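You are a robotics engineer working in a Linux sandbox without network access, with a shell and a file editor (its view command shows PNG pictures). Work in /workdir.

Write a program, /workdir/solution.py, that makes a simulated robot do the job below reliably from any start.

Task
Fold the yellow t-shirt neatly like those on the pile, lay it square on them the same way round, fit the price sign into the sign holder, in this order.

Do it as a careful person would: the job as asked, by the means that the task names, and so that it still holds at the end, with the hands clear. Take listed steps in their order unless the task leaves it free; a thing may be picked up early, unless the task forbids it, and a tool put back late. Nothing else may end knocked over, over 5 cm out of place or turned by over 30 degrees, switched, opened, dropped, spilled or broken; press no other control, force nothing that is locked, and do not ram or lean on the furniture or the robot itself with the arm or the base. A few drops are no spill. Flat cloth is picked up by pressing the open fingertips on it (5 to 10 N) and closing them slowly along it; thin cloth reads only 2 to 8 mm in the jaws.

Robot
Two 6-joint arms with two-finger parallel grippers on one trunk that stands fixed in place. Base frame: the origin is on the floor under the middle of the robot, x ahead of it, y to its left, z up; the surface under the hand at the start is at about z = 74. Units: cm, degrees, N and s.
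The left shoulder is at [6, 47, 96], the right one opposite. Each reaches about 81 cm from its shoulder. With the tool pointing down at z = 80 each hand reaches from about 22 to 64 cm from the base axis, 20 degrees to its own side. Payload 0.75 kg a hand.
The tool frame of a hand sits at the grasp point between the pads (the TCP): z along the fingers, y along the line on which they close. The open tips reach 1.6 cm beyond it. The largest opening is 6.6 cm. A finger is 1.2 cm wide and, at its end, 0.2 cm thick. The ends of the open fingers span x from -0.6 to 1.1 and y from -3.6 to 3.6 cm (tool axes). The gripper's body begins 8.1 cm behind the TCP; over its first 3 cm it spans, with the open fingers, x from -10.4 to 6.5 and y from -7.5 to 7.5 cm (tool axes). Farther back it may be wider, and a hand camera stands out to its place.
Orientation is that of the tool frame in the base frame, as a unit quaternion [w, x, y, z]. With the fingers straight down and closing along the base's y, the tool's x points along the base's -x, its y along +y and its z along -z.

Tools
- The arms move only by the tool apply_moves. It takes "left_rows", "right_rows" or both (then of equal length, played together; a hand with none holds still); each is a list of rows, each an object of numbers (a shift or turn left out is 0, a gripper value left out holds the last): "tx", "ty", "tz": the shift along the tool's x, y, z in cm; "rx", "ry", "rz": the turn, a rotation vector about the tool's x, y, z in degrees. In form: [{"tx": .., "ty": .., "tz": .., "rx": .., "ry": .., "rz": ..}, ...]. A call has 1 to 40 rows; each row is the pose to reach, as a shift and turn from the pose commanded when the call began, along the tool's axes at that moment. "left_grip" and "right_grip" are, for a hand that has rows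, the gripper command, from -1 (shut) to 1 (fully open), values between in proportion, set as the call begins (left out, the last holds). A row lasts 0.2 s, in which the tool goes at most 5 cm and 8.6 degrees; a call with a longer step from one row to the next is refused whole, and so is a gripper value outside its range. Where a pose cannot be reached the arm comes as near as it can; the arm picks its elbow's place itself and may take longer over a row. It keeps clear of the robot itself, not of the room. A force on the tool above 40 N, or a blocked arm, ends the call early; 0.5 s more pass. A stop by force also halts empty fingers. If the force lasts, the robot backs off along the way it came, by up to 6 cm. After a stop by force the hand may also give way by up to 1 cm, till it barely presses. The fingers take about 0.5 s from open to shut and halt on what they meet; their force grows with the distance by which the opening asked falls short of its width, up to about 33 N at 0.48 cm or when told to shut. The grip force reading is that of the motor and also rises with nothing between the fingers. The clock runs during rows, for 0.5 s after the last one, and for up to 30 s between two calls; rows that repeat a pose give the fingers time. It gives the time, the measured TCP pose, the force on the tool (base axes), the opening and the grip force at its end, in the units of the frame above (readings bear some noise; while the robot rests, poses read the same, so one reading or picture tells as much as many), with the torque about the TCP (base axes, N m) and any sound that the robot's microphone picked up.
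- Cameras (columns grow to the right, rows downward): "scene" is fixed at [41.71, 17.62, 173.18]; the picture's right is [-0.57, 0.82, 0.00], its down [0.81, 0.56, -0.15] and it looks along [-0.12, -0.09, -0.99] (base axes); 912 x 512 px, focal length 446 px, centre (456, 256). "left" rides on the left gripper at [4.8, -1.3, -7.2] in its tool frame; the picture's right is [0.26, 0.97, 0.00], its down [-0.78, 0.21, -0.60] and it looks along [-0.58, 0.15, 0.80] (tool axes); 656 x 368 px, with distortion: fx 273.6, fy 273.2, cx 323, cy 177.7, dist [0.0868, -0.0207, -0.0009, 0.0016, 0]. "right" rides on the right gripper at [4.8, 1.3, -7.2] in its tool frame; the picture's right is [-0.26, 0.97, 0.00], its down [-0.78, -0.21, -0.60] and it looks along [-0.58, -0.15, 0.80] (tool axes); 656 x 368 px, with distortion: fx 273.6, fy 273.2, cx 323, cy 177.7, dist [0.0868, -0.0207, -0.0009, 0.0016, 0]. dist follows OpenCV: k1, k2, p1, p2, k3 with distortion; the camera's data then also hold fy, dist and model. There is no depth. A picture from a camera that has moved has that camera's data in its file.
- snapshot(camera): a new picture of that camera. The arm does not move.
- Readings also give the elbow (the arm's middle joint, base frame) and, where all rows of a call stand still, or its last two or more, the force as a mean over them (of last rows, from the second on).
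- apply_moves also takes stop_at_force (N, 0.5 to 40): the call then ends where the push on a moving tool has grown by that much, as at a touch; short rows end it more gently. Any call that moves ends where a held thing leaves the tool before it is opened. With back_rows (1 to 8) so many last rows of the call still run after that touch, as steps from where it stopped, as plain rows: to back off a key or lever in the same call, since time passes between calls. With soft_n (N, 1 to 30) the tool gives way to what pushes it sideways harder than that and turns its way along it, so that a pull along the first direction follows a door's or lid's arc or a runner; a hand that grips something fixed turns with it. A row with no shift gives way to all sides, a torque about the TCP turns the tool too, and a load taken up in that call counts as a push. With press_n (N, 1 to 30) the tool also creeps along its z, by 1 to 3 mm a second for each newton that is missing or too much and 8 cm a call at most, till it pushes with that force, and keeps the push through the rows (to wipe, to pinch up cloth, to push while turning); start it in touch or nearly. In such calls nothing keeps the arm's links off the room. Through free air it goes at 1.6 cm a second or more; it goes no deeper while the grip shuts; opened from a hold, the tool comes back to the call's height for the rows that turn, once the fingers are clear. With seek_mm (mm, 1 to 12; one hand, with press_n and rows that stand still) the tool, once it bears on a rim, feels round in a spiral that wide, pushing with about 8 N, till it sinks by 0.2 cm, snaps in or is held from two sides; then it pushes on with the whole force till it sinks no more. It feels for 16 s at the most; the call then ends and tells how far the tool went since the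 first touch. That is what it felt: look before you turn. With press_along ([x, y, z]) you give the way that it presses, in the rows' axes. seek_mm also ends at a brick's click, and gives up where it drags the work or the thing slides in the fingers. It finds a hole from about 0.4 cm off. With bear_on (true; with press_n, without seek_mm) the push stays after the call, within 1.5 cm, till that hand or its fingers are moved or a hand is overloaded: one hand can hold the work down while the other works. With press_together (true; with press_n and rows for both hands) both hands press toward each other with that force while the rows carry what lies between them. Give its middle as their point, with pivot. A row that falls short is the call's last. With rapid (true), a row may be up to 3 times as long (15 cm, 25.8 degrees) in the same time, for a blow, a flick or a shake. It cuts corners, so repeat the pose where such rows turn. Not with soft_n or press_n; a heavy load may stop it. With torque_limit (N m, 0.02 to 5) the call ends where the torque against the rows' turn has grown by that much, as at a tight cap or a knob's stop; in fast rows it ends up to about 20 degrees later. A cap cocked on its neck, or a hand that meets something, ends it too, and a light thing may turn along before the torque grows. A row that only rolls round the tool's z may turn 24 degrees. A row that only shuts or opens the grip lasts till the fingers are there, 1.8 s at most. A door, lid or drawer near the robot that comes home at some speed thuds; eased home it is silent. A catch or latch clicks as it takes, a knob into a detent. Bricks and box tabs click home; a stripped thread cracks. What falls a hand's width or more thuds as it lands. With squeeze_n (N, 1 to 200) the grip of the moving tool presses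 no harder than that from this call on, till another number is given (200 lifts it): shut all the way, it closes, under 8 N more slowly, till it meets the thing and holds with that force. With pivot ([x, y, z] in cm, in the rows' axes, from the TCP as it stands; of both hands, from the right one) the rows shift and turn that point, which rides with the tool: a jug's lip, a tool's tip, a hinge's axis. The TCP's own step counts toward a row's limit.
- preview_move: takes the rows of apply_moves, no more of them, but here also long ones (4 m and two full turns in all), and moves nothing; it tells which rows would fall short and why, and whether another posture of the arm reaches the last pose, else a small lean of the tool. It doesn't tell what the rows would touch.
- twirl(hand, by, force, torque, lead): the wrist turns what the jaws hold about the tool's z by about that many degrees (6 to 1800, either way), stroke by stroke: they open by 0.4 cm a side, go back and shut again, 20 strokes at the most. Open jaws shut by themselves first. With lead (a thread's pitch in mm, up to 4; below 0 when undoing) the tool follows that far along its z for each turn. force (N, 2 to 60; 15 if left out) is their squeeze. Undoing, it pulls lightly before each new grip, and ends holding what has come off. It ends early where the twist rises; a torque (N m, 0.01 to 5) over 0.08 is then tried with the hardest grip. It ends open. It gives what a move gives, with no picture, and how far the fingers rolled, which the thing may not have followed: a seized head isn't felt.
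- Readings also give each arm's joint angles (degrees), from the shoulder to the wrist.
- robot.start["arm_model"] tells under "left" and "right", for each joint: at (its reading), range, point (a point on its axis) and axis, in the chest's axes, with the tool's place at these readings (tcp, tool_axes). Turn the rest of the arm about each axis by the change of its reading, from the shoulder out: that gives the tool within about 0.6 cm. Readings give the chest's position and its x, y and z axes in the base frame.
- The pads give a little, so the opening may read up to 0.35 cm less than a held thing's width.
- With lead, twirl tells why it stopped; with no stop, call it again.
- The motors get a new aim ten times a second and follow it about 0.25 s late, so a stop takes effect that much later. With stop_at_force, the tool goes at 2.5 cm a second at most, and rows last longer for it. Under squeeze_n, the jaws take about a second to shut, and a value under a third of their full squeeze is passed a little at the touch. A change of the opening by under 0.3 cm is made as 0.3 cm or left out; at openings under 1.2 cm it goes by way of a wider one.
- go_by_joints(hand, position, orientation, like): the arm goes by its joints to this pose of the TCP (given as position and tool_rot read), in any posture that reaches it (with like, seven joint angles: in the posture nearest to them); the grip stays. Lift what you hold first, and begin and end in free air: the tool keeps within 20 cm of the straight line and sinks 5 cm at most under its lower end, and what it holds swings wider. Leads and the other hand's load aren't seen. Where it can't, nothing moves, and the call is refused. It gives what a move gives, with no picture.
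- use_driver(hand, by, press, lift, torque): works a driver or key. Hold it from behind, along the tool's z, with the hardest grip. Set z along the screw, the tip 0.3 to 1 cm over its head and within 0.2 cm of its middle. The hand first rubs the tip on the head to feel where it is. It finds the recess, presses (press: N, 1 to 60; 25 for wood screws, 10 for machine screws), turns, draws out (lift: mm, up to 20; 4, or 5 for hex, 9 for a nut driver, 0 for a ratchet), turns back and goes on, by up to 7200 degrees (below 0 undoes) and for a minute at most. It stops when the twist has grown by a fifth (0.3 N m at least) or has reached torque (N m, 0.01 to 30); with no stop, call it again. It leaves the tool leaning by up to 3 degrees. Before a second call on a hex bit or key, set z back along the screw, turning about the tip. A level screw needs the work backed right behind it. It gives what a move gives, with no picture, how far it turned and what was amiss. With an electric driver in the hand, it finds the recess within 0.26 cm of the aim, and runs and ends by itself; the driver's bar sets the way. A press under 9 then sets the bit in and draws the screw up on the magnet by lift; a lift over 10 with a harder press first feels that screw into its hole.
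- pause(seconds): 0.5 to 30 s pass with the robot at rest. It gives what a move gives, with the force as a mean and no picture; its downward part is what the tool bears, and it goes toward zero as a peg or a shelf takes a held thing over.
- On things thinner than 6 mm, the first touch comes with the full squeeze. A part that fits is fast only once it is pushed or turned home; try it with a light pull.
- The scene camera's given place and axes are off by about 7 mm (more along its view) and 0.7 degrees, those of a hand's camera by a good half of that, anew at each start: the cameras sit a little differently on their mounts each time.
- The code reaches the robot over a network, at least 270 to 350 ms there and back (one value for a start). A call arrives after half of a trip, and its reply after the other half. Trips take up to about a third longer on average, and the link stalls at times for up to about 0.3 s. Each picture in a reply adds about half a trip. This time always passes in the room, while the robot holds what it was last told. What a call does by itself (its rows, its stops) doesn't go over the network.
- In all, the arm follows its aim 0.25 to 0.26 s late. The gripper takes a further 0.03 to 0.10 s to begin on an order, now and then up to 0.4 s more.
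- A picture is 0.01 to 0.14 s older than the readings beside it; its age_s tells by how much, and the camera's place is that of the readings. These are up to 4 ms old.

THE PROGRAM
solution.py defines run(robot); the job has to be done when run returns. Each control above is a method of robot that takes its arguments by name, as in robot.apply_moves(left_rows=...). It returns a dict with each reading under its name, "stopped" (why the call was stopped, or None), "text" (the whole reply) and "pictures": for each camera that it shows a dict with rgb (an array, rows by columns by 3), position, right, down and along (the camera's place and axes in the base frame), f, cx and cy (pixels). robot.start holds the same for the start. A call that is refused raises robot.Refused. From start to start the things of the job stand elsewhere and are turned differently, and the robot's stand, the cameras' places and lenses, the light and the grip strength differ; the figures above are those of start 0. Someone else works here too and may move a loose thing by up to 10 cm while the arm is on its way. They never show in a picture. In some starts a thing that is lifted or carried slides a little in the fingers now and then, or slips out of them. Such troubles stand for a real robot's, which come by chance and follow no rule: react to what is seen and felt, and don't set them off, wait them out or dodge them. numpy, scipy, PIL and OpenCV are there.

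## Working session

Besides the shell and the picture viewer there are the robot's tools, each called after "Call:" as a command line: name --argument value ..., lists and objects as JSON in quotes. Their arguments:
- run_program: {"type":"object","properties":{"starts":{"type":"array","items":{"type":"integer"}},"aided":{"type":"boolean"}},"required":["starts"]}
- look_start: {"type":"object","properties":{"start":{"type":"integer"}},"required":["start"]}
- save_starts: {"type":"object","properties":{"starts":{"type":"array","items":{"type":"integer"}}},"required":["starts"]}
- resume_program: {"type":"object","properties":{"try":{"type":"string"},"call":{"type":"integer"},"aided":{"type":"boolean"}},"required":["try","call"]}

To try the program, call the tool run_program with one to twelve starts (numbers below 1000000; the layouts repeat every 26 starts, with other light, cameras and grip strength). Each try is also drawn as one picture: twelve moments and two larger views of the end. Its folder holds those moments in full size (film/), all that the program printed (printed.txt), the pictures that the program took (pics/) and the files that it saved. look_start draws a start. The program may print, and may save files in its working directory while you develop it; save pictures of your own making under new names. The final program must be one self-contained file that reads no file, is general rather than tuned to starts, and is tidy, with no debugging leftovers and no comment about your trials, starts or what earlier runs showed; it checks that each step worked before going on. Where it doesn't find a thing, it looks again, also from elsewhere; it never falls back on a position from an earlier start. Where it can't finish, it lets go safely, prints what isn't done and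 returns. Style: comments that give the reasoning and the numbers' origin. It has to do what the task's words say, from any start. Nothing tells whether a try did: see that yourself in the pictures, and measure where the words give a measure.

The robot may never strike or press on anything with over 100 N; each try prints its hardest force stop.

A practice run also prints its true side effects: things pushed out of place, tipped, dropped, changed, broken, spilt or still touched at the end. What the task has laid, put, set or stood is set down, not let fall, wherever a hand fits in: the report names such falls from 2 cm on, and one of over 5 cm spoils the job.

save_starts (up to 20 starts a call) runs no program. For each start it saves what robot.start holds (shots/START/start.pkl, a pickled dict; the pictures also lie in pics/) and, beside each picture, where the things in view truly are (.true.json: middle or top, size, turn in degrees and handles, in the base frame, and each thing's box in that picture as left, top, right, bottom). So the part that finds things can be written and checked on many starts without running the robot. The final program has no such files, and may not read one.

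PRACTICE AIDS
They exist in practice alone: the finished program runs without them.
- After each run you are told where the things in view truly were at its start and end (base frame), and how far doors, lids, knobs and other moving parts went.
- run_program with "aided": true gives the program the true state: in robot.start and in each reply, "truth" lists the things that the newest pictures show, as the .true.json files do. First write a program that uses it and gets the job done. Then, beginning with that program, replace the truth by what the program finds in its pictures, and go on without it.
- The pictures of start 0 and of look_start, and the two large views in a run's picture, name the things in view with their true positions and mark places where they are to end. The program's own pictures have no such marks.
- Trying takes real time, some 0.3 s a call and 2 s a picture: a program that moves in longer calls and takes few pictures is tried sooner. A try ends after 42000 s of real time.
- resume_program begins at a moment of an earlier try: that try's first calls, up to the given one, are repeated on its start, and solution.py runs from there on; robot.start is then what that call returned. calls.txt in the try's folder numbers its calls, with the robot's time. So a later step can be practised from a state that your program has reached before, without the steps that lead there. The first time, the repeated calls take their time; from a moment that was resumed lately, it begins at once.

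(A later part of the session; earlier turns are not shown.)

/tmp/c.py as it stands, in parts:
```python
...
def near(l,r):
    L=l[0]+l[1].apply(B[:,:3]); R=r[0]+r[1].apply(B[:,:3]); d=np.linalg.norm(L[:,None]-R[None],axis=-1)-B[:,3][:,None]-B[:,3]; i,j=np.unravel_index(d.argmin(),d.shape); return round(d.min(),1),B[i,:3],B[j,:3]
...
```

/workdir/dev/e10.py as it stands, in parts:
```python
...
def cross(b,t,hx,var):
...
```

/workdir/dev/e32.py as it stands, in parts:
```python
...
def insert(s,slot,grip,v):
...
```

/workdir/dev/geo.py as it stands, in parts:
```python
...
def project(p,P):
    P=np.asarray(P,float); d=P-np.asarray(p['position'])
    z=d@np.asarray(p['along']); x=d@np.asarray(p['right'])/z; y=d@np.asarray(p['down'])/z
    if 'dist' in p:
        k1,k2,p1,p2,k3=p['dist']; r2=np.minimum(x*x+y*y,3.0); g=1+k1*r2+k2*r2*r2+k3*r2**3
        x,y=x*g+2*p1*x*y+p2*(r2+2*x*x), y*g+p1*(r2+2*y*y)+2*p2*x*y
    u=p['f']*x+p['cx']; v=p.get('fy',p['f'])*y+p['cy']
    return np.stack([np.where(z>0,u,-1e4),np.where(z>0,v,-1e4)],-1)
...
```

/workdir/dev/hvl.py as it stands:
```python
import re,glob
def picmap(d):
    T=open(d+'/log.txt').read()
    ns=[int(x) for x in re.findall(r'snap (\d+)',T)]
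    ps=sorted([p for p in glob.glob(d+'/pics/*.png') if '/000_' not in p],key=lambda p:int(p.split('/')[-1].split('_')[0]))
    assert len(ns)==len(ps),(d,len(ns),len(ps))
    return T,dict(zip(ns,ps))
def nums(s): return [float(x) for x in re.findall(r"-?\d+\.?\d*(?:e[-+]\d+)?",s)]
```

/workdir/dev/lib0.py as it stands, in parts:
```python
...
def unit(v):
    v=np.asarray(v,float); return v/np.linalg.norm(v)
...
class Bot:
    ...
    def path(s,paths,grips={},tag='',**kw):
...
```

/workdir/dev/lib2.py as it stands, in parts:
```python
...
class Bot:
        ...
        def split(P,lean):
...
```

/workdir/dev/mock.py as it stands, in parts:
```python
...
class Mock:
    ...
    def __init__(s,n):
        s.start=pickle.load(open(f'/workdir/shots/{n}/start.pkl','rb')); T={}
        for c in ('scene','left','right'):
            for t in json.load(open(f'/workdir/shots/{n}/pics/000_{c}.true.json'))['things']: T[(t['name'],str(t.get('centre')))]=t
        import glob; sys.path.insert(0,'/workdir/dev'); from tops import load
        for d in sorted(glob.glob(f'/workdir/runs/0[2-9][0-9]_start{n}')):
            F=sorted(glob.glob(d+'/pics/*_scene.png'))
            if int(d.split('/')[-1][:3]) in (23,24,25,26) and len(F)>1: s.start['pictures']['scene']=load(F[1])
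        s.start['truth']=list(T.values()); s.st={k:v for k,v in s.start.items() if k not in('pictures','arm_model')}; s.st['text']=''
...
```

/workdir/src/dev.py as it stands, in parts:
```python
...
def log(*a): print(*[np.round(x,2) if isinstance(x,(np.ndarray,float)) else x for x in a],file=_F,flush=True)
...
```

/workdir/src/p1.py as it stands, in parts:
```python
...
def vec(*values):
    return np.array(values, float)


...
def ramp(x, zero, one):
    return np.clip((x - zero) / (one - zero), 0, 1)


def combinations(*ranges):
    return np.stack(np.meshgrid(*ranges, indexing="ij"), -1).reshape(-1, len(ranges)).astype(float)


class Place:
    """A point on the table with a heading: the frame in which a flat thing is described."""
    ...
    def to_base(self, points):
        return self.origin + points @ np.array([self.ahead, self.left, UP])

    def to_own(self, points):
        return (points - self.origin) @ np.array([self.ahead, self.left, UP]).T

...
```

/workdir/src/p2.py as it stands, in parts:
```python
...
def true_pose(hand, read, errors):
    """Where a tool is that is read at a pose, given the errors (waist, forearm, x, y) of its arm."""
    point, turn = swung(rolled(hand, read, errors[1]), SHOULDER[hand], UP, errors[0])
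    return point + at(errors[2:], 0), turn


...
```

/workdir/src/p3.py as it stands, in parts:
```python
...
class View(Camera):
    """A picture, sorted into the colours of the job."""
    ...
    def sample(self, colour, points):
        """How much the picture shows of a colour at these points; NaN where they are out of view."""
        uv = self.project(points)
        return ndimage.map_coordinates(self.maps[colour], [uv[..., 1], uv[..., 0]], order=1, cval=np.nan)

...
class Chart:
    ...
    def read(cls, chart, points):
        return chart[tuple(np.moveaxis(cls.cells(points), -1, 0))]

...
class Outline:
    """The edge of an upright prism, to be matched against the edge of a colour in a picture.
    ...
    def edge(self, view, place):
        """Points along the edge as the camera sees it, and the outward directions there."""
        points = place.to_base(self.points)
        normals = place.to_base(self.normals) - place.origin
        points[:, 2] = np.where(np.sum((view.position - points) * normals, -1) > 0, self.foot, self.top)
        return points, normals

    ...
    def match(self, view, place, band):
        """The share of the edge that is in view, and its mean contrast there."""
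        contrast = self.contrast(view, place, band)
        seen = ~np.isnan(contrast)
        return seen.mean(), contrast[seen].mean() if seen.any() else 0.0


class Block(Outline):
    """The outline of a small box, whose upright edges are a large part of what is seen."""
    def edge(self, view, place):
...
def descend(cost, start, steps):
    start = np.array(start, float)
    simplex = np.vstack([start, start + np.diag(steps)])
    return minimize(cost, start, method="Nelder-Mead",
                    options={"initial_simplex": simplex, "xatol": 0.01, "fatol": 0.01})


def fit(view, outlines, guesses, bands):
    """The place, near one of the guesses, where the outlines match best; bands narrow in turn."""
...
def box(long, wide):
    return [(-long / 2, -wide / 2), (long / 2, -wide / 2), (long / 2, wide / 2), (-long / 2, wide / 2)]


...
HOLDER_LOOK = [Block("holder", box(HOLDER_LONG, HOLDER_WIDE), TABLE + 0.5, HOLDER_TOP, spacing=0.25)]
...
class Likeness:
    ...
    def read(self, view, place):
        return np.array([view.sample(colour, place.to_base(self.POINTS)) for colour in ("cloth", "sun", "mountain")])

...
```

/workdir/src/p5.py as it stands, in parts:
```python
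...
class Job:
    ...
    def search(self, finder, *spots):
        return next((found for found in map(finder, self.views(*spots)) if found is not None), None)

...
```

View /workdir/view/a.jpg

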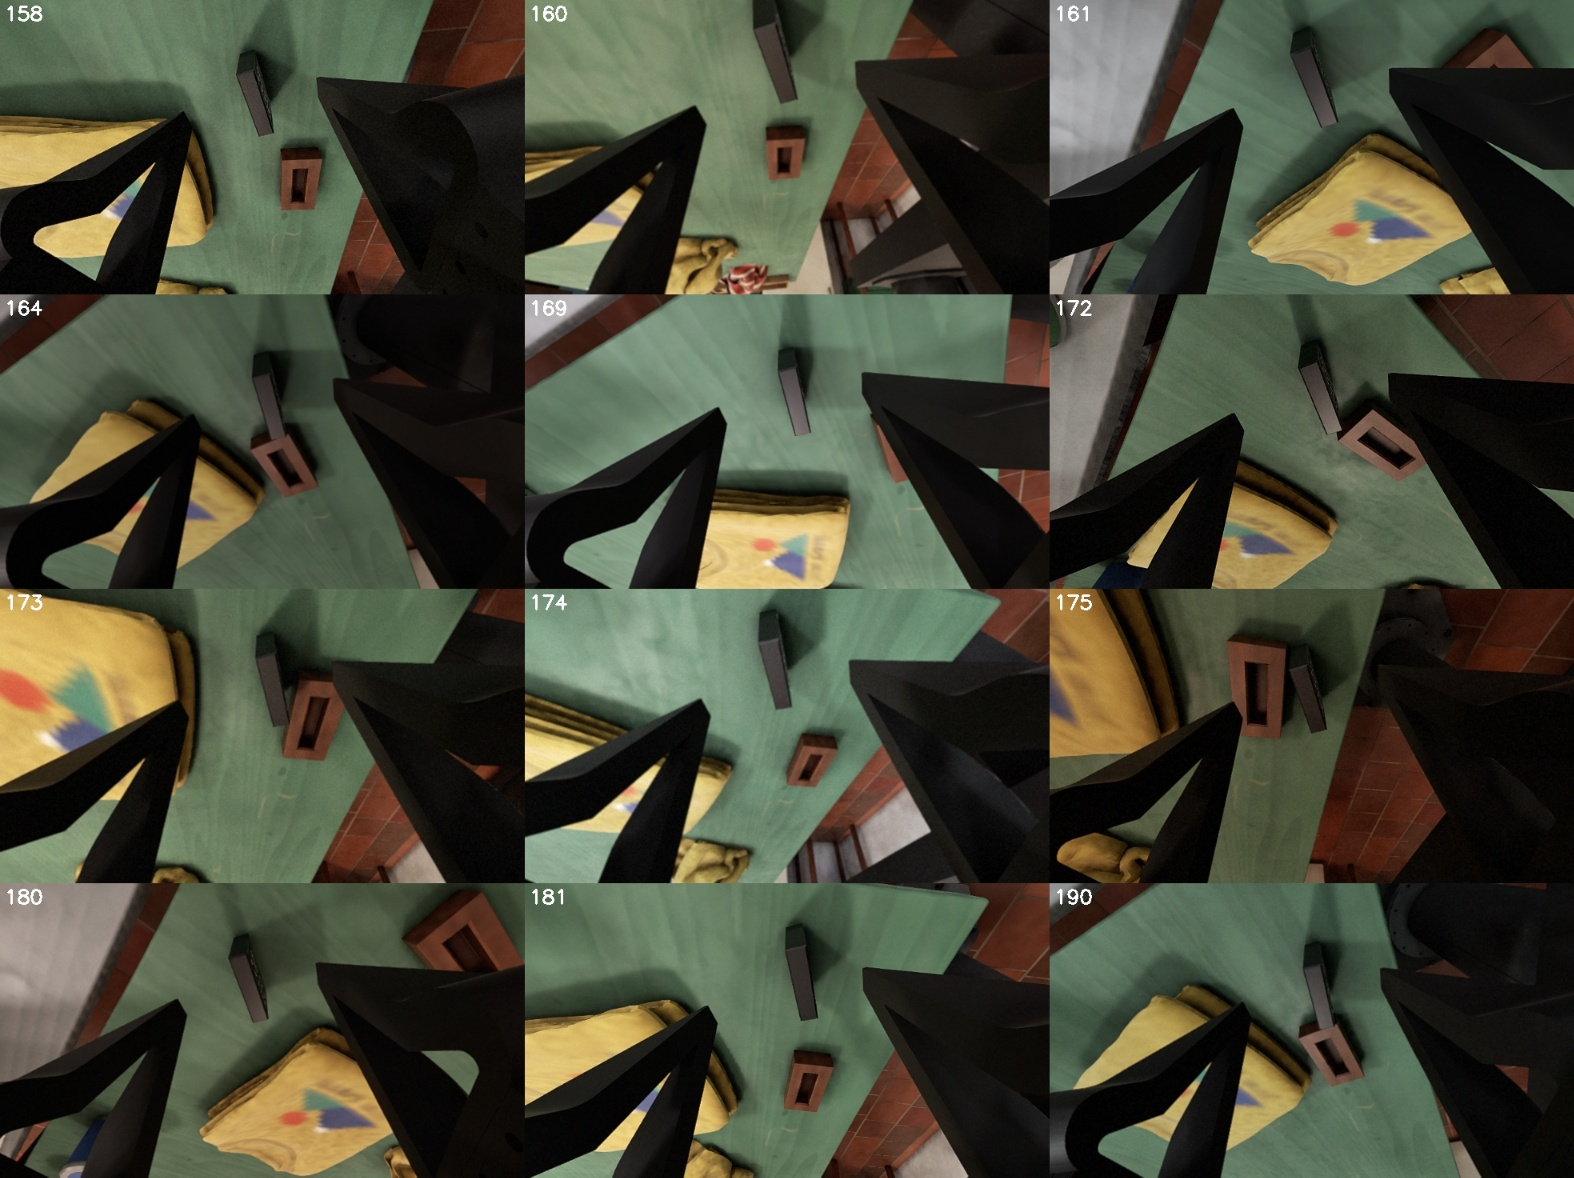

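```bash
cd /workdir; cat > dev/hv3.py <<'E'
import re,sys,cv2,numpy as np,glob,json,pickle
sys.path.insert(0,'dev'); from hvl import *
exec(''.join(l for p in '123' for l in open(f'src/p{p}.py') if '#DEV' not in l))
def load(p):
    j=json.load(open(p[:-3]+'json')); j['rgb']=cv2.imread(p)[...,::-1].copy(); return j
if __name__=='__main__':
  ims=[]
  for d in sorted(glob.glob('runs/044_*')):
    T,M=picmap(d); S={s['n']:s for s in pickle.load(open(d+'/snaps.pkl','rb'))}
    n=[int(x) for x in re.findall(r'snap (\d+) right',T.split('TRIAL')[0])][1]
    P=load(M[n]); w,x,y,z=S[n]['right_tool_rot']; R=Rot.from_quat([x,y,z,w]); p=np.array(S[n]['right_position']); v=View(P)
    print(d,R.inv().apply(v.position-p).round(2),P['f'],S[n]['right_opening'])
    im=cv2.resize((255*(P['rgb'][...,::-1]/255)**.5).astype(np.uint8),None,fx=2,fy=2)
    for s in(-1,1):
        for x in(-.6,.6):
            cv2.circle(im,tuple((2*v.project(p+R.apply([x,3.3*s,1.6]))).astype(int).tolist()),3,(0,0,255),-1)
    ims.append(im[:400,400:1000])
  cv2.imwrite('view/a.jpg',np.vstack([np.hstack(ims[i:i+3]) for i in range(0,9,3)]))
E
python3 dev/hv3.py
```

```text
runs/044_start158 [ 4.64  1.26 -7.03] 273.6 6.59
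runs/044_start160 [ 4.79  1.34 -7.24] 273.6 6.56
runs/044_start161 [ 4.77  1.28 -7.25] 273.6 6.57
runs/044_start164 [ 4.78  1.31 -7.23] 273.6 6.55
runs/044_start169 [ 4.84  1.34 -7.22] 273.6 6.57
runs/044_start172 [ 4.83  1.19 -7.24] 273.6 6.59
runs/044_start173 [ 4.81  1.34 -7.23] 273.6 6.56
runs/044_start174 [ 4.82  1.2  -7.24] 273.6 6.58
runs/044_start175 [ 4.91  1.31 -7.24] 273.6 6.57
runs/044_start180 [ 4.85  1.24 -7.24] 273.6 6.57
runs/044_start181 [ 4.86  1.36 -7.26] 273.6 6.6
runs/044_start190 [ 4.77  1.31 -7.24] 273.6 6.57
```

View /workdir/view/a.jpg

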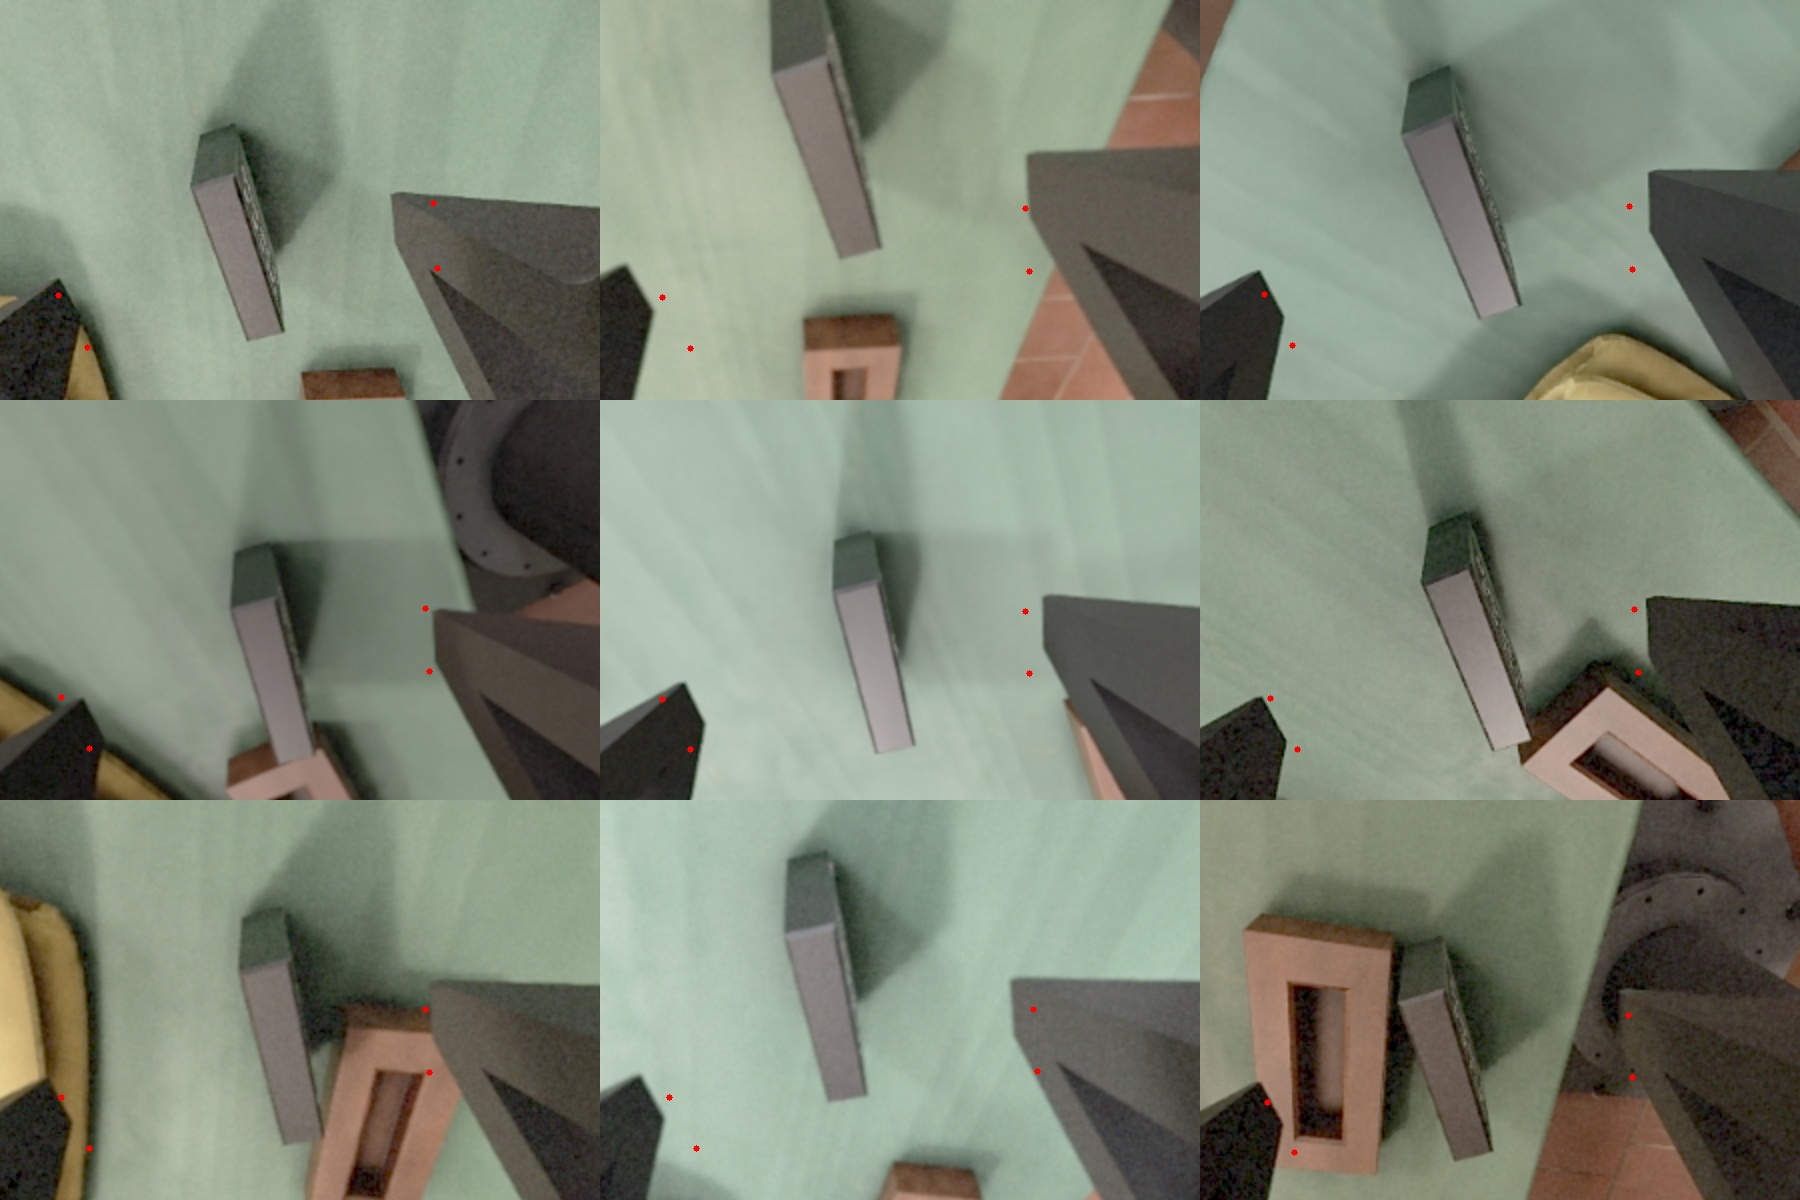

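```bash
cd /workdir; cat > dev/hv4.py <<'E'
import sys; sys.path.insert(0,'dev')
from hv3 import *
np.set_printoptions(suppress=True,linewidth=200,precision=2)
def toolview(P,p,R):
    q=dict(P); q['position']=R.inv().apply(np.array(P['position'])-p)
    for k in('right','down','along'): q[k]=R.inv().apply(P[k])
    return View(q)
def model(m): return np.array([(m[0]-m[2]*2,3.3,m[1]-2),(m[0],3.3,m[1]),(1.1,3.3,m[5]),(1.1+m[3]*2,3.3+m[4]*2,m[5]-2)])
def edges(view,m):
    C=model(m); P=[];N=[]
    for s in(1,-1):
        c=C*(1,s,1)
        for a,b in zip(c,c[1:]):
            p=np.linspace(a,b,10)[1:-1]; n=s*unit(np.cross(b-a,a-view.position)); P.append(p); N+=[n]*len(p)
    return np.vstack(P),np.array(N)
ST=np.array([-1,-.6,-.2,.2,.6,1])[:,None,None]
def cost(view,PN,shift,band):
    sh=ramp(view.sample('light',PN[0]-shift+PN[1]*ST*band),-1.5,-.3)
    return np.nansum(sh[:3]-sh[3:])/3
def mount(view,m):
    PN=edges(view,m); x=min(combinations(*[np.arange(-1.2,1.3,.4)]*3),key=lambda s:cost(view,PN,s,.5))
    for b in(.5,.25,.1): x=descend(lambda s:cost(view,PN,s,b),x,[b]*3).x
    return x,cost(view,PN,x,.15)/48
if __name__=='__main__':
  V=[]
  for d in sorted(glob.glob('runs/044_*')):
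    T,M=picmap(d); S={s['n']:s for s in pickle.load(open(d+'/snaps.pkl','rb'))}
    n=[int(x) for x in re.findall(r'snap (\d+) right',T.split('TRIAL')[0])][1]
    P=load(M[n]); w,x,y,z=S[n]['right_tool_rot']; V.append((d,toolview(P,np.array(S[n]['right_position']),Rot.from_quat([x,y,z,w])),P))
  for f in glob.glob('shots/*/start.pkl'):
    s=pickle.load(open(f,'rb')); w,x,y,z=s['right_tool_rot']; V.append((f,toolview(s['pictures']['right'],np.array(s['right_position']),Rot.from_quat([x,y,z,w])),s['pictures']['right']))
  m=vec(.15,1.6,.3,0,.4,1.6)
  print(edges(V[0][1],m)[1][[10,34]])
  for it in range(4):
    R=[mount(v,m) for _,v,_ in V]; good=[i for i,r in enumerate(R) if r[1]<np.median([r[1] for r in R])]
    m=minimize(lambda m:sum(cost(V[i][1],edges(V[i][1],m),R[i][0],.2) for i in good)+30*(m[5]-1.6)**2,m,method='Powell',options={'xtol':.01,'ftol':1e-3}).x
    print(m,np.mean([R[i][0] for i in good],0),np.std([R[i][0] for i in good],0),np.percentile([r[1] for r in R],[10,50,90]))
  ims=[]
  for (d,v,P),r in list(zip(V,R))[:12]:
    print(d,*r); im=cv2.resize((255*(P['rgb'][...,::-1]/255)**.5).astype(np.uint8),None,fx=2,fy=2)
    for q in v.project(edges(v,m)[0]-r[0]): cv2.circle(im,tuple((2*q+.5).round().astype(int).tolist()),2,(0,0,255),-1)
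    ims.append(im[100:550,280:1080])
  cv2.imwrite('view/a.jpg',np.vstack([np.hstack(ims[i:i+2]) for i in (0,2,8)]))
E
python3 dev/hv4.py
```

```text
[[ 0.   -0.97  0.23]
 [-0.    0.88  0.47]]
[0.04 1.66 0.19 0.15 0.51 1.51] [ 0.12 -0.06 -0.  ] [0.36 0.28 0.4 ] [-0.65 -0.58 -0.47]
[0.05 1.64 0.19 0.16 0.5  1.51] [ 0.13 -0.05 -0.01] [0.38 0.28 0.48] [-0.85 -0.76 -0.6 ]
[0.06 1.62 0.19 0.16 0.51 1.51] [ 0.14 -0.05 -0.02] [0.38 0.28 0.47] [-0.86 -0.76 -0.58]
[0.06 1.61 0.19 0.16 0.52 1.51] [ 0.15 -0.05 -0.03] [0.38 0.28 0.47] [-0.86 -0.76 -0.6 ]
runs/044_start158 [ 0.61  0.42 -1.29] -0.5673911
runs/044_start160 [-0.55  0.03  0.43] -0.71575475
runs/044_start161 [-0.16 -0.25  0.21] -0.8977191
runs/044_start164 [ 0.69 -0.21 -0.45] -0.5565316
runs/044_start169 [ 0.37 -0.33 -0.39] -0.8647601
runs/044_start172 [ 0.13 -0.09  0.33] -0.7163343
runs/044_start173 [-0.12 -0.11  0.2 ] -0.4775608
runs/044_start174 [-0.14  0.31 -0.07] -0.71127695
runs/044_start175 [ 0.88  0.81 -1.74] -0.41984054
runs/044_start180 [ 0.27  0.56 -0.46] -0.8177137
runs/044_start181 [ 0.2  -0.19  0.56] -0.72389096
runs/044_start190 [ 0.77 -0.08 -0.62] -0.5600217
```

View /workdir/view/a.jpg

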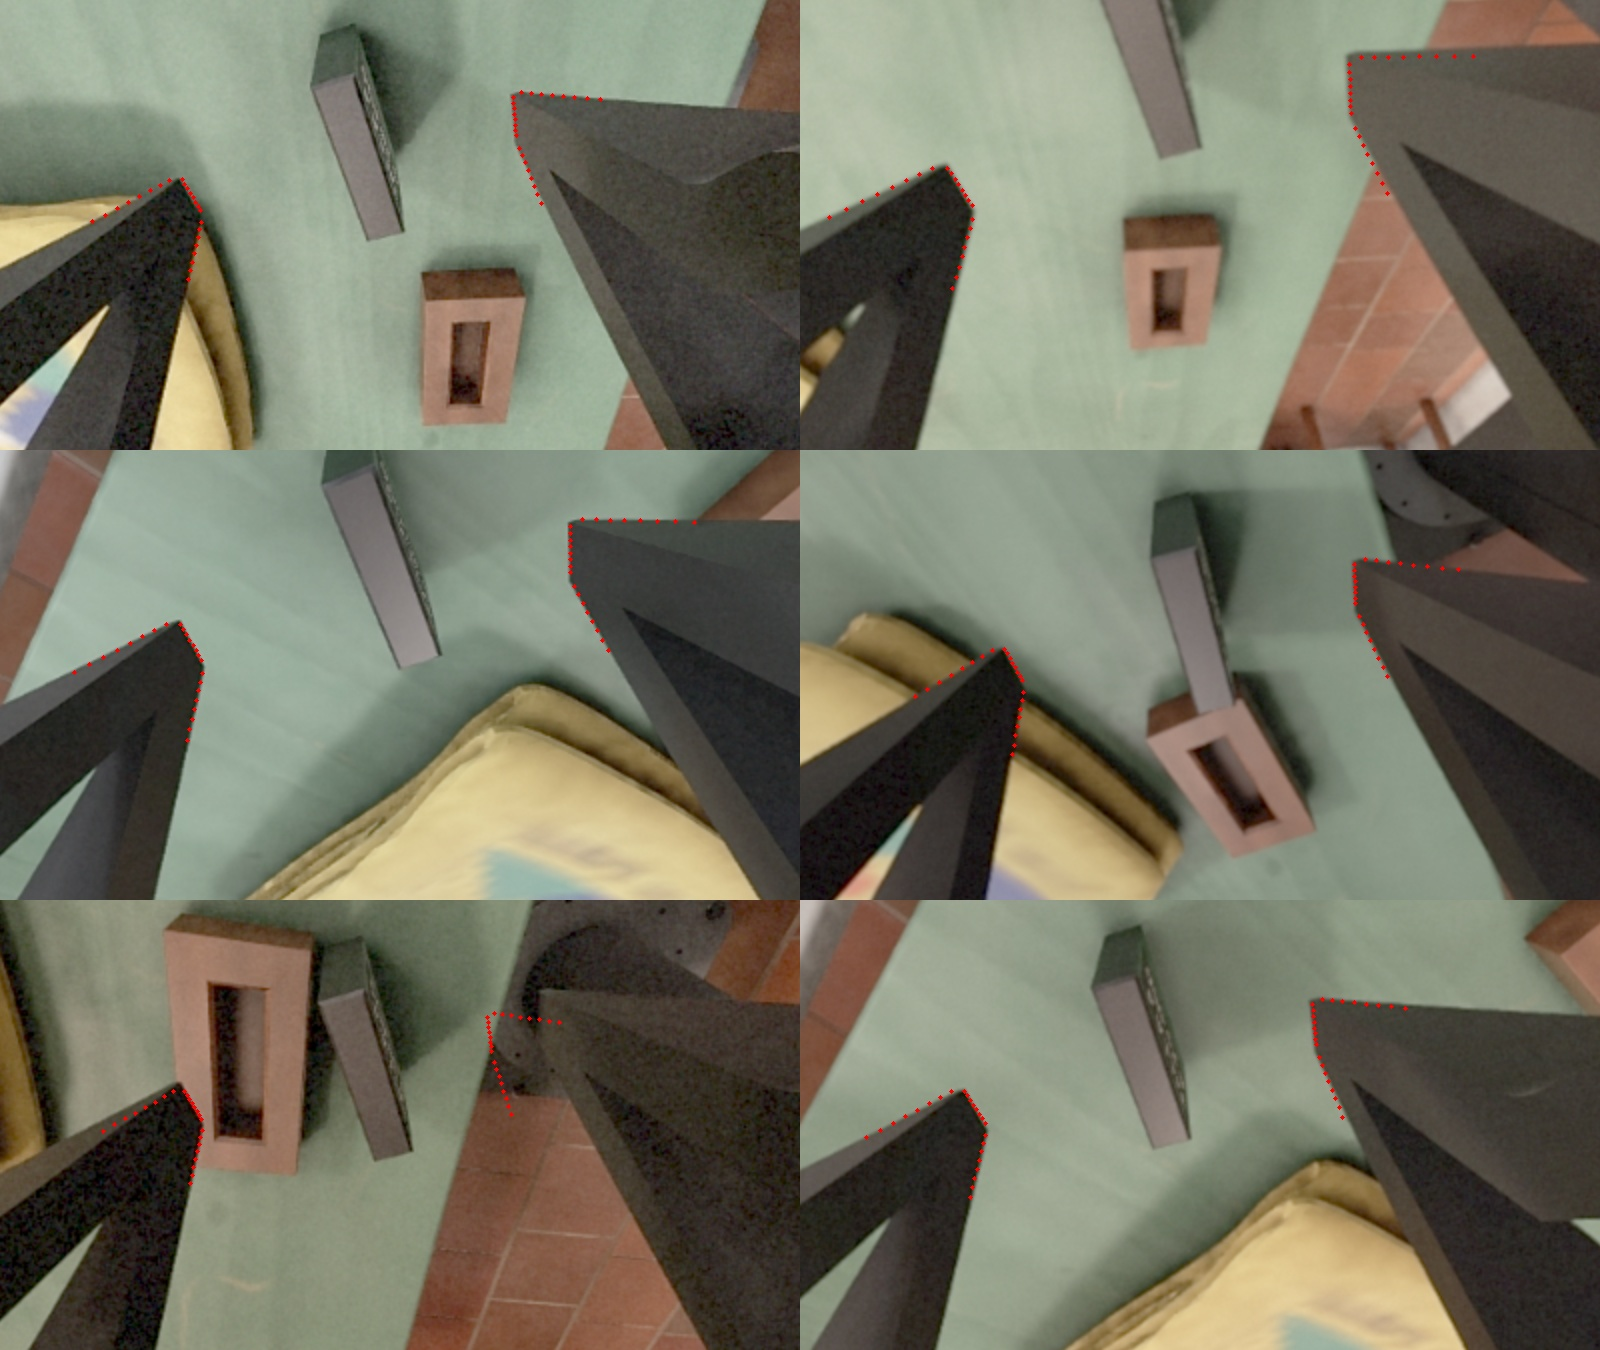

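```bash
cd /workdir; cat > dev/hv5.py <<'E'
import sys,os; sys.path.insert(0,'dev')
from hv4 import *
m=vec(.06,1.6,.19,.16,.51,1.5)
lean={0:(10,7),1:(10,7),2:(10,7),3:(10,14),4:(6,10),5:(0,0)}
def rd(s): w,x,y,z=s['right_tool_rot']; return np.array(s['right_position']),Rot.from_quat([x,y,z,w])
def data():
  if os.path.exists('/tmp/hv5.pkl'): return pickle.load(open('/tmp/hv5.pkl','rb'))
  D={}
  for d in sorted(glob.glob('runs/044_*')):
    T,M=picmap(d); S={s['n']:s for s in pickle.load(open(d+'/snaps.pkl','rb'))}; B=T.split('TRIAL')
    err=np.array(nums(re.search('CAL.*',T).group(0))[-4:]); R=[]
    for a,blk in zip(B,B[1:]):
        L=blk.split('\n'); k,n,ba,bl=nums(L[0]); g=lambda p:[nums(l) for l in L if l.startswith(p)]
        a=a.split('TS out')[-1].split('\n'); cl=[nums(l) for l in a if l.startswith('CLOSE')]; sn=[nums(l) for l in a if l.startswith('  snap') and 'right' in l]
        o,ft=g('TS over')[0],g('FT')[0]; p,r=np.radians(lean[n])
        e=(o[0]+2.5*np.sin(p)-ft[0]-ba,o[1]-2.5*np.sin(r)-ft[1]-bl)
        R.append(dict(e=e,h=cl[0][2:5],s=cl[-1][2:5],hp=M[int(sn[0][0])],hr=rd(S[int(sn[0][0])]),sp=M[int(sn[-1][0])],sr=rd(S[int(sn[-1][0])]),ts=sn[-1][1:6],yaw=o[3]))
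    ms=sorted([mount(toolview(load(r[k+'p']),*r[k+'r']),m)[::-1] for r in R[::3] for k in 'hs'],key=lambda x:x[0])
    print(d,ms[0],np.std([x[1] for x in ms[:6]],0))
    D[d]=dict(err=err,R=R,mount=ms[0][1])
  pickle.dump(D,open('/tmp/hv5.pkl','wb')); return D
def hview(p,read,err,mnt):
    P=load(p); true=true_pose('right',read,err); turn=true[1]*read[1].inv(); lens=np.array(P['position'])-read[0]
    return View(P,true[0]+turn.apply(lens)+true[1].apply(mnt)-read[0]-lens,turn)
def close(view,near,look):
    g=[Place(near(a,l),near.heading) for a,l in combinations(range(-2,3),np.arange(-2,2.1,.5))]
    p=fit(view,look,g,(.6,.3,.15)); return p,look[0].match(view,p,.3)[1]
if __name__=='__main__':
  LK={'grey':[Outline('grey',box(5,1.2),79,79,spacing=.2)],'sign':[Outline('sign',box(5,1.2),79,79,spacing=.2)],'blk':[Block('sign',box(5,1.2),78,79,spacing=.2)]}
  A=[]
  for d,q in data().items():
    O=[]
    for r in q['R'][::2]:
        h0,s0=Place(r['h'],r['h'][2]),Place(r['s'],r['s'][2])
        h,c=close(hview(r['hp'],r['hr'],q['err'],q['mount']),h0,HOLDER_LOOK); dh=h0.to_own(h.origin)
        v=hview(r['sp'],r['sr'],q['err'],q['mount']); row=[r['e'][1]+dh[1],c,r['yaw']+90+h.heading-h0.heading]
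        for lk in LK.values():
            s,c=close(v,s0,lk); row+=[r['e'][0]+dh[0]-s0.to_own(s.origin)[0],c]
        O.append(row)
    print(d[14:],np.median(O,0),'|',np.std(O,0)[[0,3,5,7]],np.min(O,0)[[4,6,8]],flush=True); A.append(np.median(O,0))
  print(np.mean(A,0),np.std(A,0))
E
time python3 dev/hv5.py
```

```text
runs/044_start158 (np.float32(-0.7721085), array([ 0.59,  0.41, -1.17])) [0.02 0.02 0.03]
runs/044_start160 (np.float32(-0.7199252), array([-0.58,  0.02,  0.44])) [0.02 0.01 0.05]
runs/044_start161 (np.float32(-0.89815116), array([-0.16, -0.25,  0.19])) [0.01 0.01 0.03]
runs/044_start164 (np.float32(-0.81134385), array([ 0.62, -0.21, -0.29])) [0.02 0.01 0.03]
runs/044_start169 (np.float32(-0.86617285), array([ 0.38, -0.33, -0.4 ])) [0.02 0.02 0.03]
runs/044_start172 (np.float32(-0.89075047), array([ 0.14, -0.09,  0.29])) [0.03 0.03 0.04]
runs/044_start173 (np.float32(-0.8384578), array([-0.16, -0.06,  0.26])) [0.02 0.03 0.04]
runs/044_start174 (np.float32(-0.7448726), array([-0.16,  0.31, -0.05])) [0.02 0.02 0.05]
runs/044_start175 (np.float32(-0.5399988), array([ 0.4 ,  0.42, -0.99])) [0.09 0.07 0.17]
runs/044_start180 (np.float32(-0.81783074), array([ 0.28,  0.55, -0.47])) [0.02 0.01 0.04]
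runs/044_start181 (np.float32(-0.80690473), array([ 0.16, -0.19,  0.53])) [0.02 0.01 0.02]
runs/044_start190 (np.float32(-0.8502125), array([ 0.76, -0.06, -0.54])) [0.01 0.02 0.06]
158 [-0.12  0.57 -0.19  0.18  0.78  0.17  0.83  0.21  0.67] | [0.07 0.03 0.03 0.13] [0.76 0.8  0.66]
160 [-0.28  0.5  -0.    0.01  0.61  0.01  0.71  0.11  0.65] | [0.03 0.13 0.17 0.27] [0.6  0.69 0.62]
161 [ 0.09  0.63 -2.56 -0.35  0.83 -0.4   0.56 -0.71  0.49] | [0.07 0.12 0.1  0.12] [0.81 0.38 0.33]
164 [ 0.12  0.77  0.44  0.06  0.86  0.02  0.84 -0.28  0.77] | [0.05 0.05 0.06 0.11] [0.8  0.71 0.7 ]
169 [-0.1   0.61 -0.3   0.07  0.89  0.05  0.58 -0.32  0.51] | [0.05 0.06 0.06 0.12] [0.87 0.47 0.42]
172 [ 0.03  0.63 -0.33  0.16  0.74  0.32  0.43  0.03  0.44] | [0.08 0.29 0.62 0.77] [0.32 0.24 0.18]
173 [ 0.11  0.58 -1.06 -0.18  0.77 -0.19  0.77 -0.51  0.67] | [0.08 0.22 0.22 0.22] [0.75 0.69 0.62]
174 [-0.21  0.51  0.48  0.18  0.73  0.15  0.74  0.2   0.62] | [0.03 0.11 0.1  0.28] [0.66 0.67 0.55]
175 [0.13 0.76 0.12 0.33 0.75 0.1  0.7  0.13 0.74] | [0.05 0.07 0.09 0.09] [0.67 0.59 0.63]
180 [ 0.24  0.46  1.16  0.22  0.8   0.19  0.59 -0.19  0.55] | [0.08 0.21 0.2  0.27] [0.77 0.52 0.49]
181 [-0.02  0.53  0.48 -0.14  0.76 -0.16  0.81 -0.15  0.69] | [0.11 0.16 0.16 0.19] [0.67 0.75 0.63]
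190 [ 0.19  0.7   0.36  0.02  0.81 -0.04  0.7  -0.29  0.66] | [0.05 0.05 0.02 0.15] [0.76 0.6  0.6 ]
[ 0.01  0.6  -0.12  0.05  0.78  0.02  0.69 -0.15  0.62] [0.16 0.1  0.91 0.18 0.07 0.19 0.12 0.28 0.1 ]
real	0m59.656s
user	0m57.255s
sys	0m1.176s
```

```bash
cd /workdir; cat > dev/hv6.py <<'E'
import sys,os; sys.path.insert(0,'dev')
from hv5 import *
ims=[]
for d,q in data().items():
    r=q['R'][2]; h0=Place(r['h'],r['h'][2]); v=hview(r['hp'],r['hr'],q['err'],q['mount']); h,c=close(v,h0,HOLDER_LOOK)
    im=cv2.resize((255*(cv2.imread(r['hp'])/255)**.6).astype(np.uint8),None,fx=2,fy=2)
    for P in(HOLDER_LOOK[0].edge(v,h)[0],Outline('x',box(5.3,1.5),76,76,spacing=.3).edge(v,h)[0]):
        for p in v.project(P): cv2.circle(im,tuple((2*p+.5).round().astype(int).tolist()),1,(255,255,0),-1)
    cv2.putText(im,d[14:],(490,25),0,0.8,(255,255,255),2); ims.append(im[:420,480:860])
cv2.imwrite('view/a.jpg',np.vstack([np.hstack(ims[i:i+4]) for i in (0,4,8)]))
E
python3 dev/hv6.py
```

```text
(no output)
```

View /workdir/view/a.jpg

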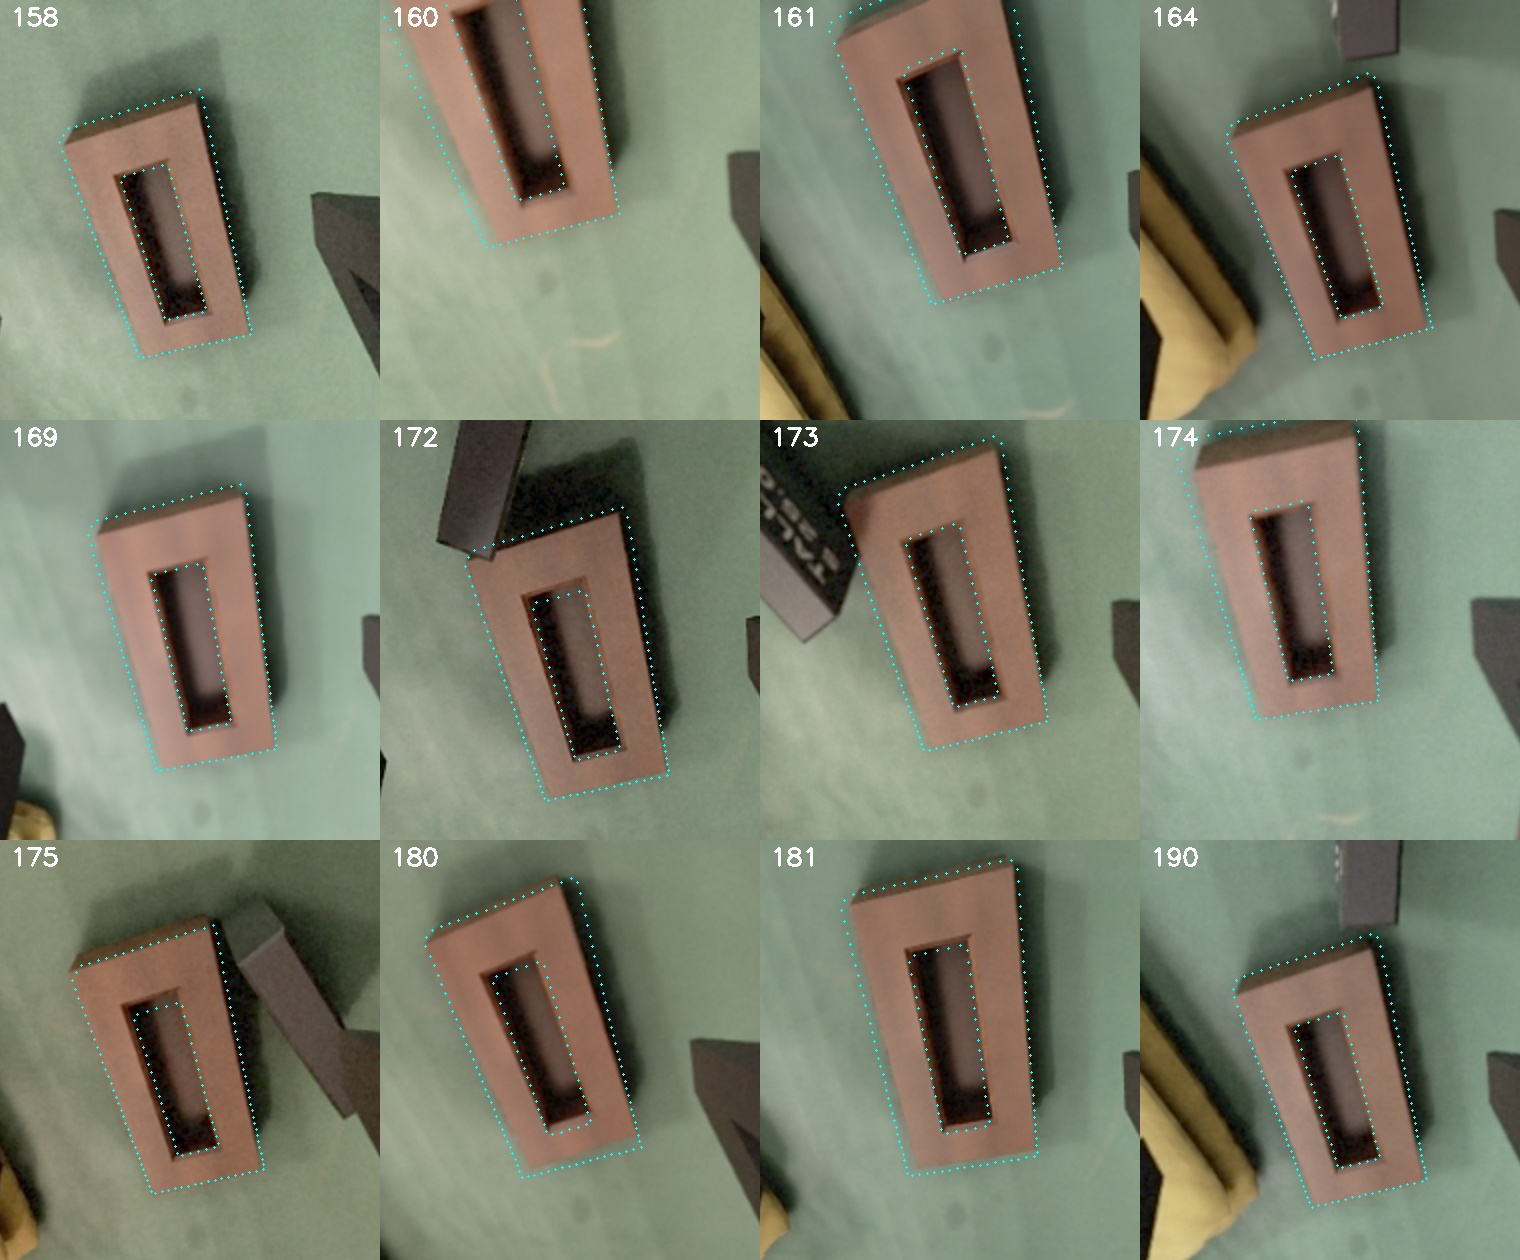

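```bash
cd /workdir; cat > dev/hv7.py <<'E'
import sys,os; sys.path.insert(0,'dev')
from hv5 import *
def extra(v,p):
    rgb=cv2.GaussianBlur(cv2.imread(p)[...,::-1].astype(np.float32),(0,0),.7); r,g,b=np.moveaxis(np.log(rgb+4),-1,0); ra=np.stack([r-g,b-g,g],-1)
    gr=(r-g<-.1)&(b-g<-.05)&(rgb[...,1]>50); red,blue,light=np.moveaxis(ra-np.median(ra[gr],0),-1,0)
    v.maps['w']=ramp(red,.1,.45)*ramp(blue,-.32,-.2); v.maps['red']=red; v.maps['blue']=blue
LK={'now':HOLDER_LOOK,'blk2':[Block('holder',box(7.9,4.1),74.5,76,spacing=.25)],'wblk':[Block('w',box(8.0,4.2),74.5,76,spacing=.25)],'wblk1':[Block('w',box(8.0,4.2),75.2,76,spacing=.25)],'wtop':[Outline('w',box(8.1,4.2),76,76,spacing=.25)]}
TOP=[Outline('grey',box(5,1.2),79,79,spacing=.2)]
A=[]
for d,q in data().items():
    O=[]
    for r in q['R'][::2]:
        h0,s0=Place(r['h'],r['h'][2]),Place(r['s'],r['s'][2]); v=hview(r['hp'],r['hr'],q['err'],q['mount']); extra(v,r['hp'])
        s,c=close(hview(r['sp'],r['sr'],q['err'],q['mount']),s0,TOP); row=[]
        for lk in LK.values():
            h,c=close(v,h0,lk); dh=h0.to_own(h.origin); row+=[r['e'][0]+dh[0]-s0.to_own(s.origin)[0],r['e'][1]+dh[1],c]
        O.append(row)
    pts=h.to_base(combinations(np.arange(-3,3.1,.5),(-1.5,1.5),[76]))
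    print(d[14:],np.median(O,0),*[np.nanpercentile(v.sample(k,pts),[5,95]) for k in('red','blue','light')],flush=True); A.append(np.median(O,0))
print(np.mean(A,0));print(np.std(A,0))
E
python3 dev/hv7.py
```

```text
158 [ 0.18 -0.12  0.57  0.25 -0.05  0.72  0.23 -0.06  0.81  0.3  -0.06  0.79  0.22 -0.06  0.79] [0.49 0.59] [-0.01  0.07] [-0.44 -0.2 ]
160 [ 0.01 -0.28  0.5   0.08 -0.13  0.65  0.12 -0.2   0.64  0.13 -0.21  0.64  0.09 -0.23  0.64] [0.48 0.6 ] [-0.02  0.05] [-0.53 -0.24]
161 [-0.35  0.09  0.63 -0.23  0.15  0.86 -0.21  0.14  0.84 -0.23  0.13  0.85 -0.27  0.13  0.83] [0.56 0.67] [-0.07  0.03] [-0.52 -0.28]
164 [0.06 0.12 0.77 0.18 0.13 0.79 0.21 0.11 0.79 0.17 0.11 0.78 0.07 0.11 0.76] [0.57 0.67] [-0.05  0.04] [-0.51 -0.29]
169 [ 0.07 -0.1   0.61  0.07  0.02  0.83  0.07 -0.    0.84  0.09 -0.    0.79  0.07 -0.01  0.77] [0.52 0.62] [-0.03  0.05] [-0.52 -0.27]
172 [0.16 0.03 0.63 0.15 0.1  0.79 0.17 0.07 0.84 0.12 0.08 0.84 0.03 0.07 0.84] [0.49 0.62] [-0.04  0.07] [-0.58 -0.22]
173 [-0.18  0.11  0.58 -0.1   0.2   0.73 -0.14  0.2   0.78 -0.08  0.19  0.78 -0.11  0.19  0.78] [0.49 0.62] [-0.04  0.07] [-0.66 -0.23]
174 [ 0.18 -0.21  0.51  0.26 -0.06  0.7   0.3  -0.08  0.77  0.24 -0.08  0.76  0.21 -0.08  0.73] [0.5  0.61] [-0.04  0.05] [-0.48 -0.22]
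175 [0.33 0.13 0.76 0.44 0.2  0.61 0.44 0.06 0.65 0.49 0.04 0.6  0.43 0.04 0.59] [0.57 0.68] [-0.04  0.07] [-0.54 -0.23]
180 [ 0.22  0.24  0.46  0.03  0.07  0.74  0.03  0.07  0.73 -0.    0.07  0.77 -0.04  0.07  0.77] [0.56 0.66] [-0.04  0.05] [-0.51 -0.29]
181 [-0.14 -0.02  0.53 -0.14  0.09  0.84 -0.12  0.07  0.81 -0.17  0.07  0.81 -0.22  0.07  0.81] [0.57 0.67] [-0.07  0.04] [-0.53 -0.3 ]
190 [0.02 0.19 0.7  0.15 0.22 0.75 0.16 0.2  0.79 0.14 0.2  0.77 0.05 0.2  0.76] [0.53 0.63] [-0.02  0.05] [-0.49 -0.23]
[0.05 0.01 0.6  0.1  0.08 0.75 0.11 0.05 0.77 0.1  0.05 0.76 0.04 0.04 0.76]
[0.18 0.16 0.1  0.18 0.11 0.07 0.18 0.11 0.06 0.19 0.11 0.07 0.19 0.12 0.07]
```

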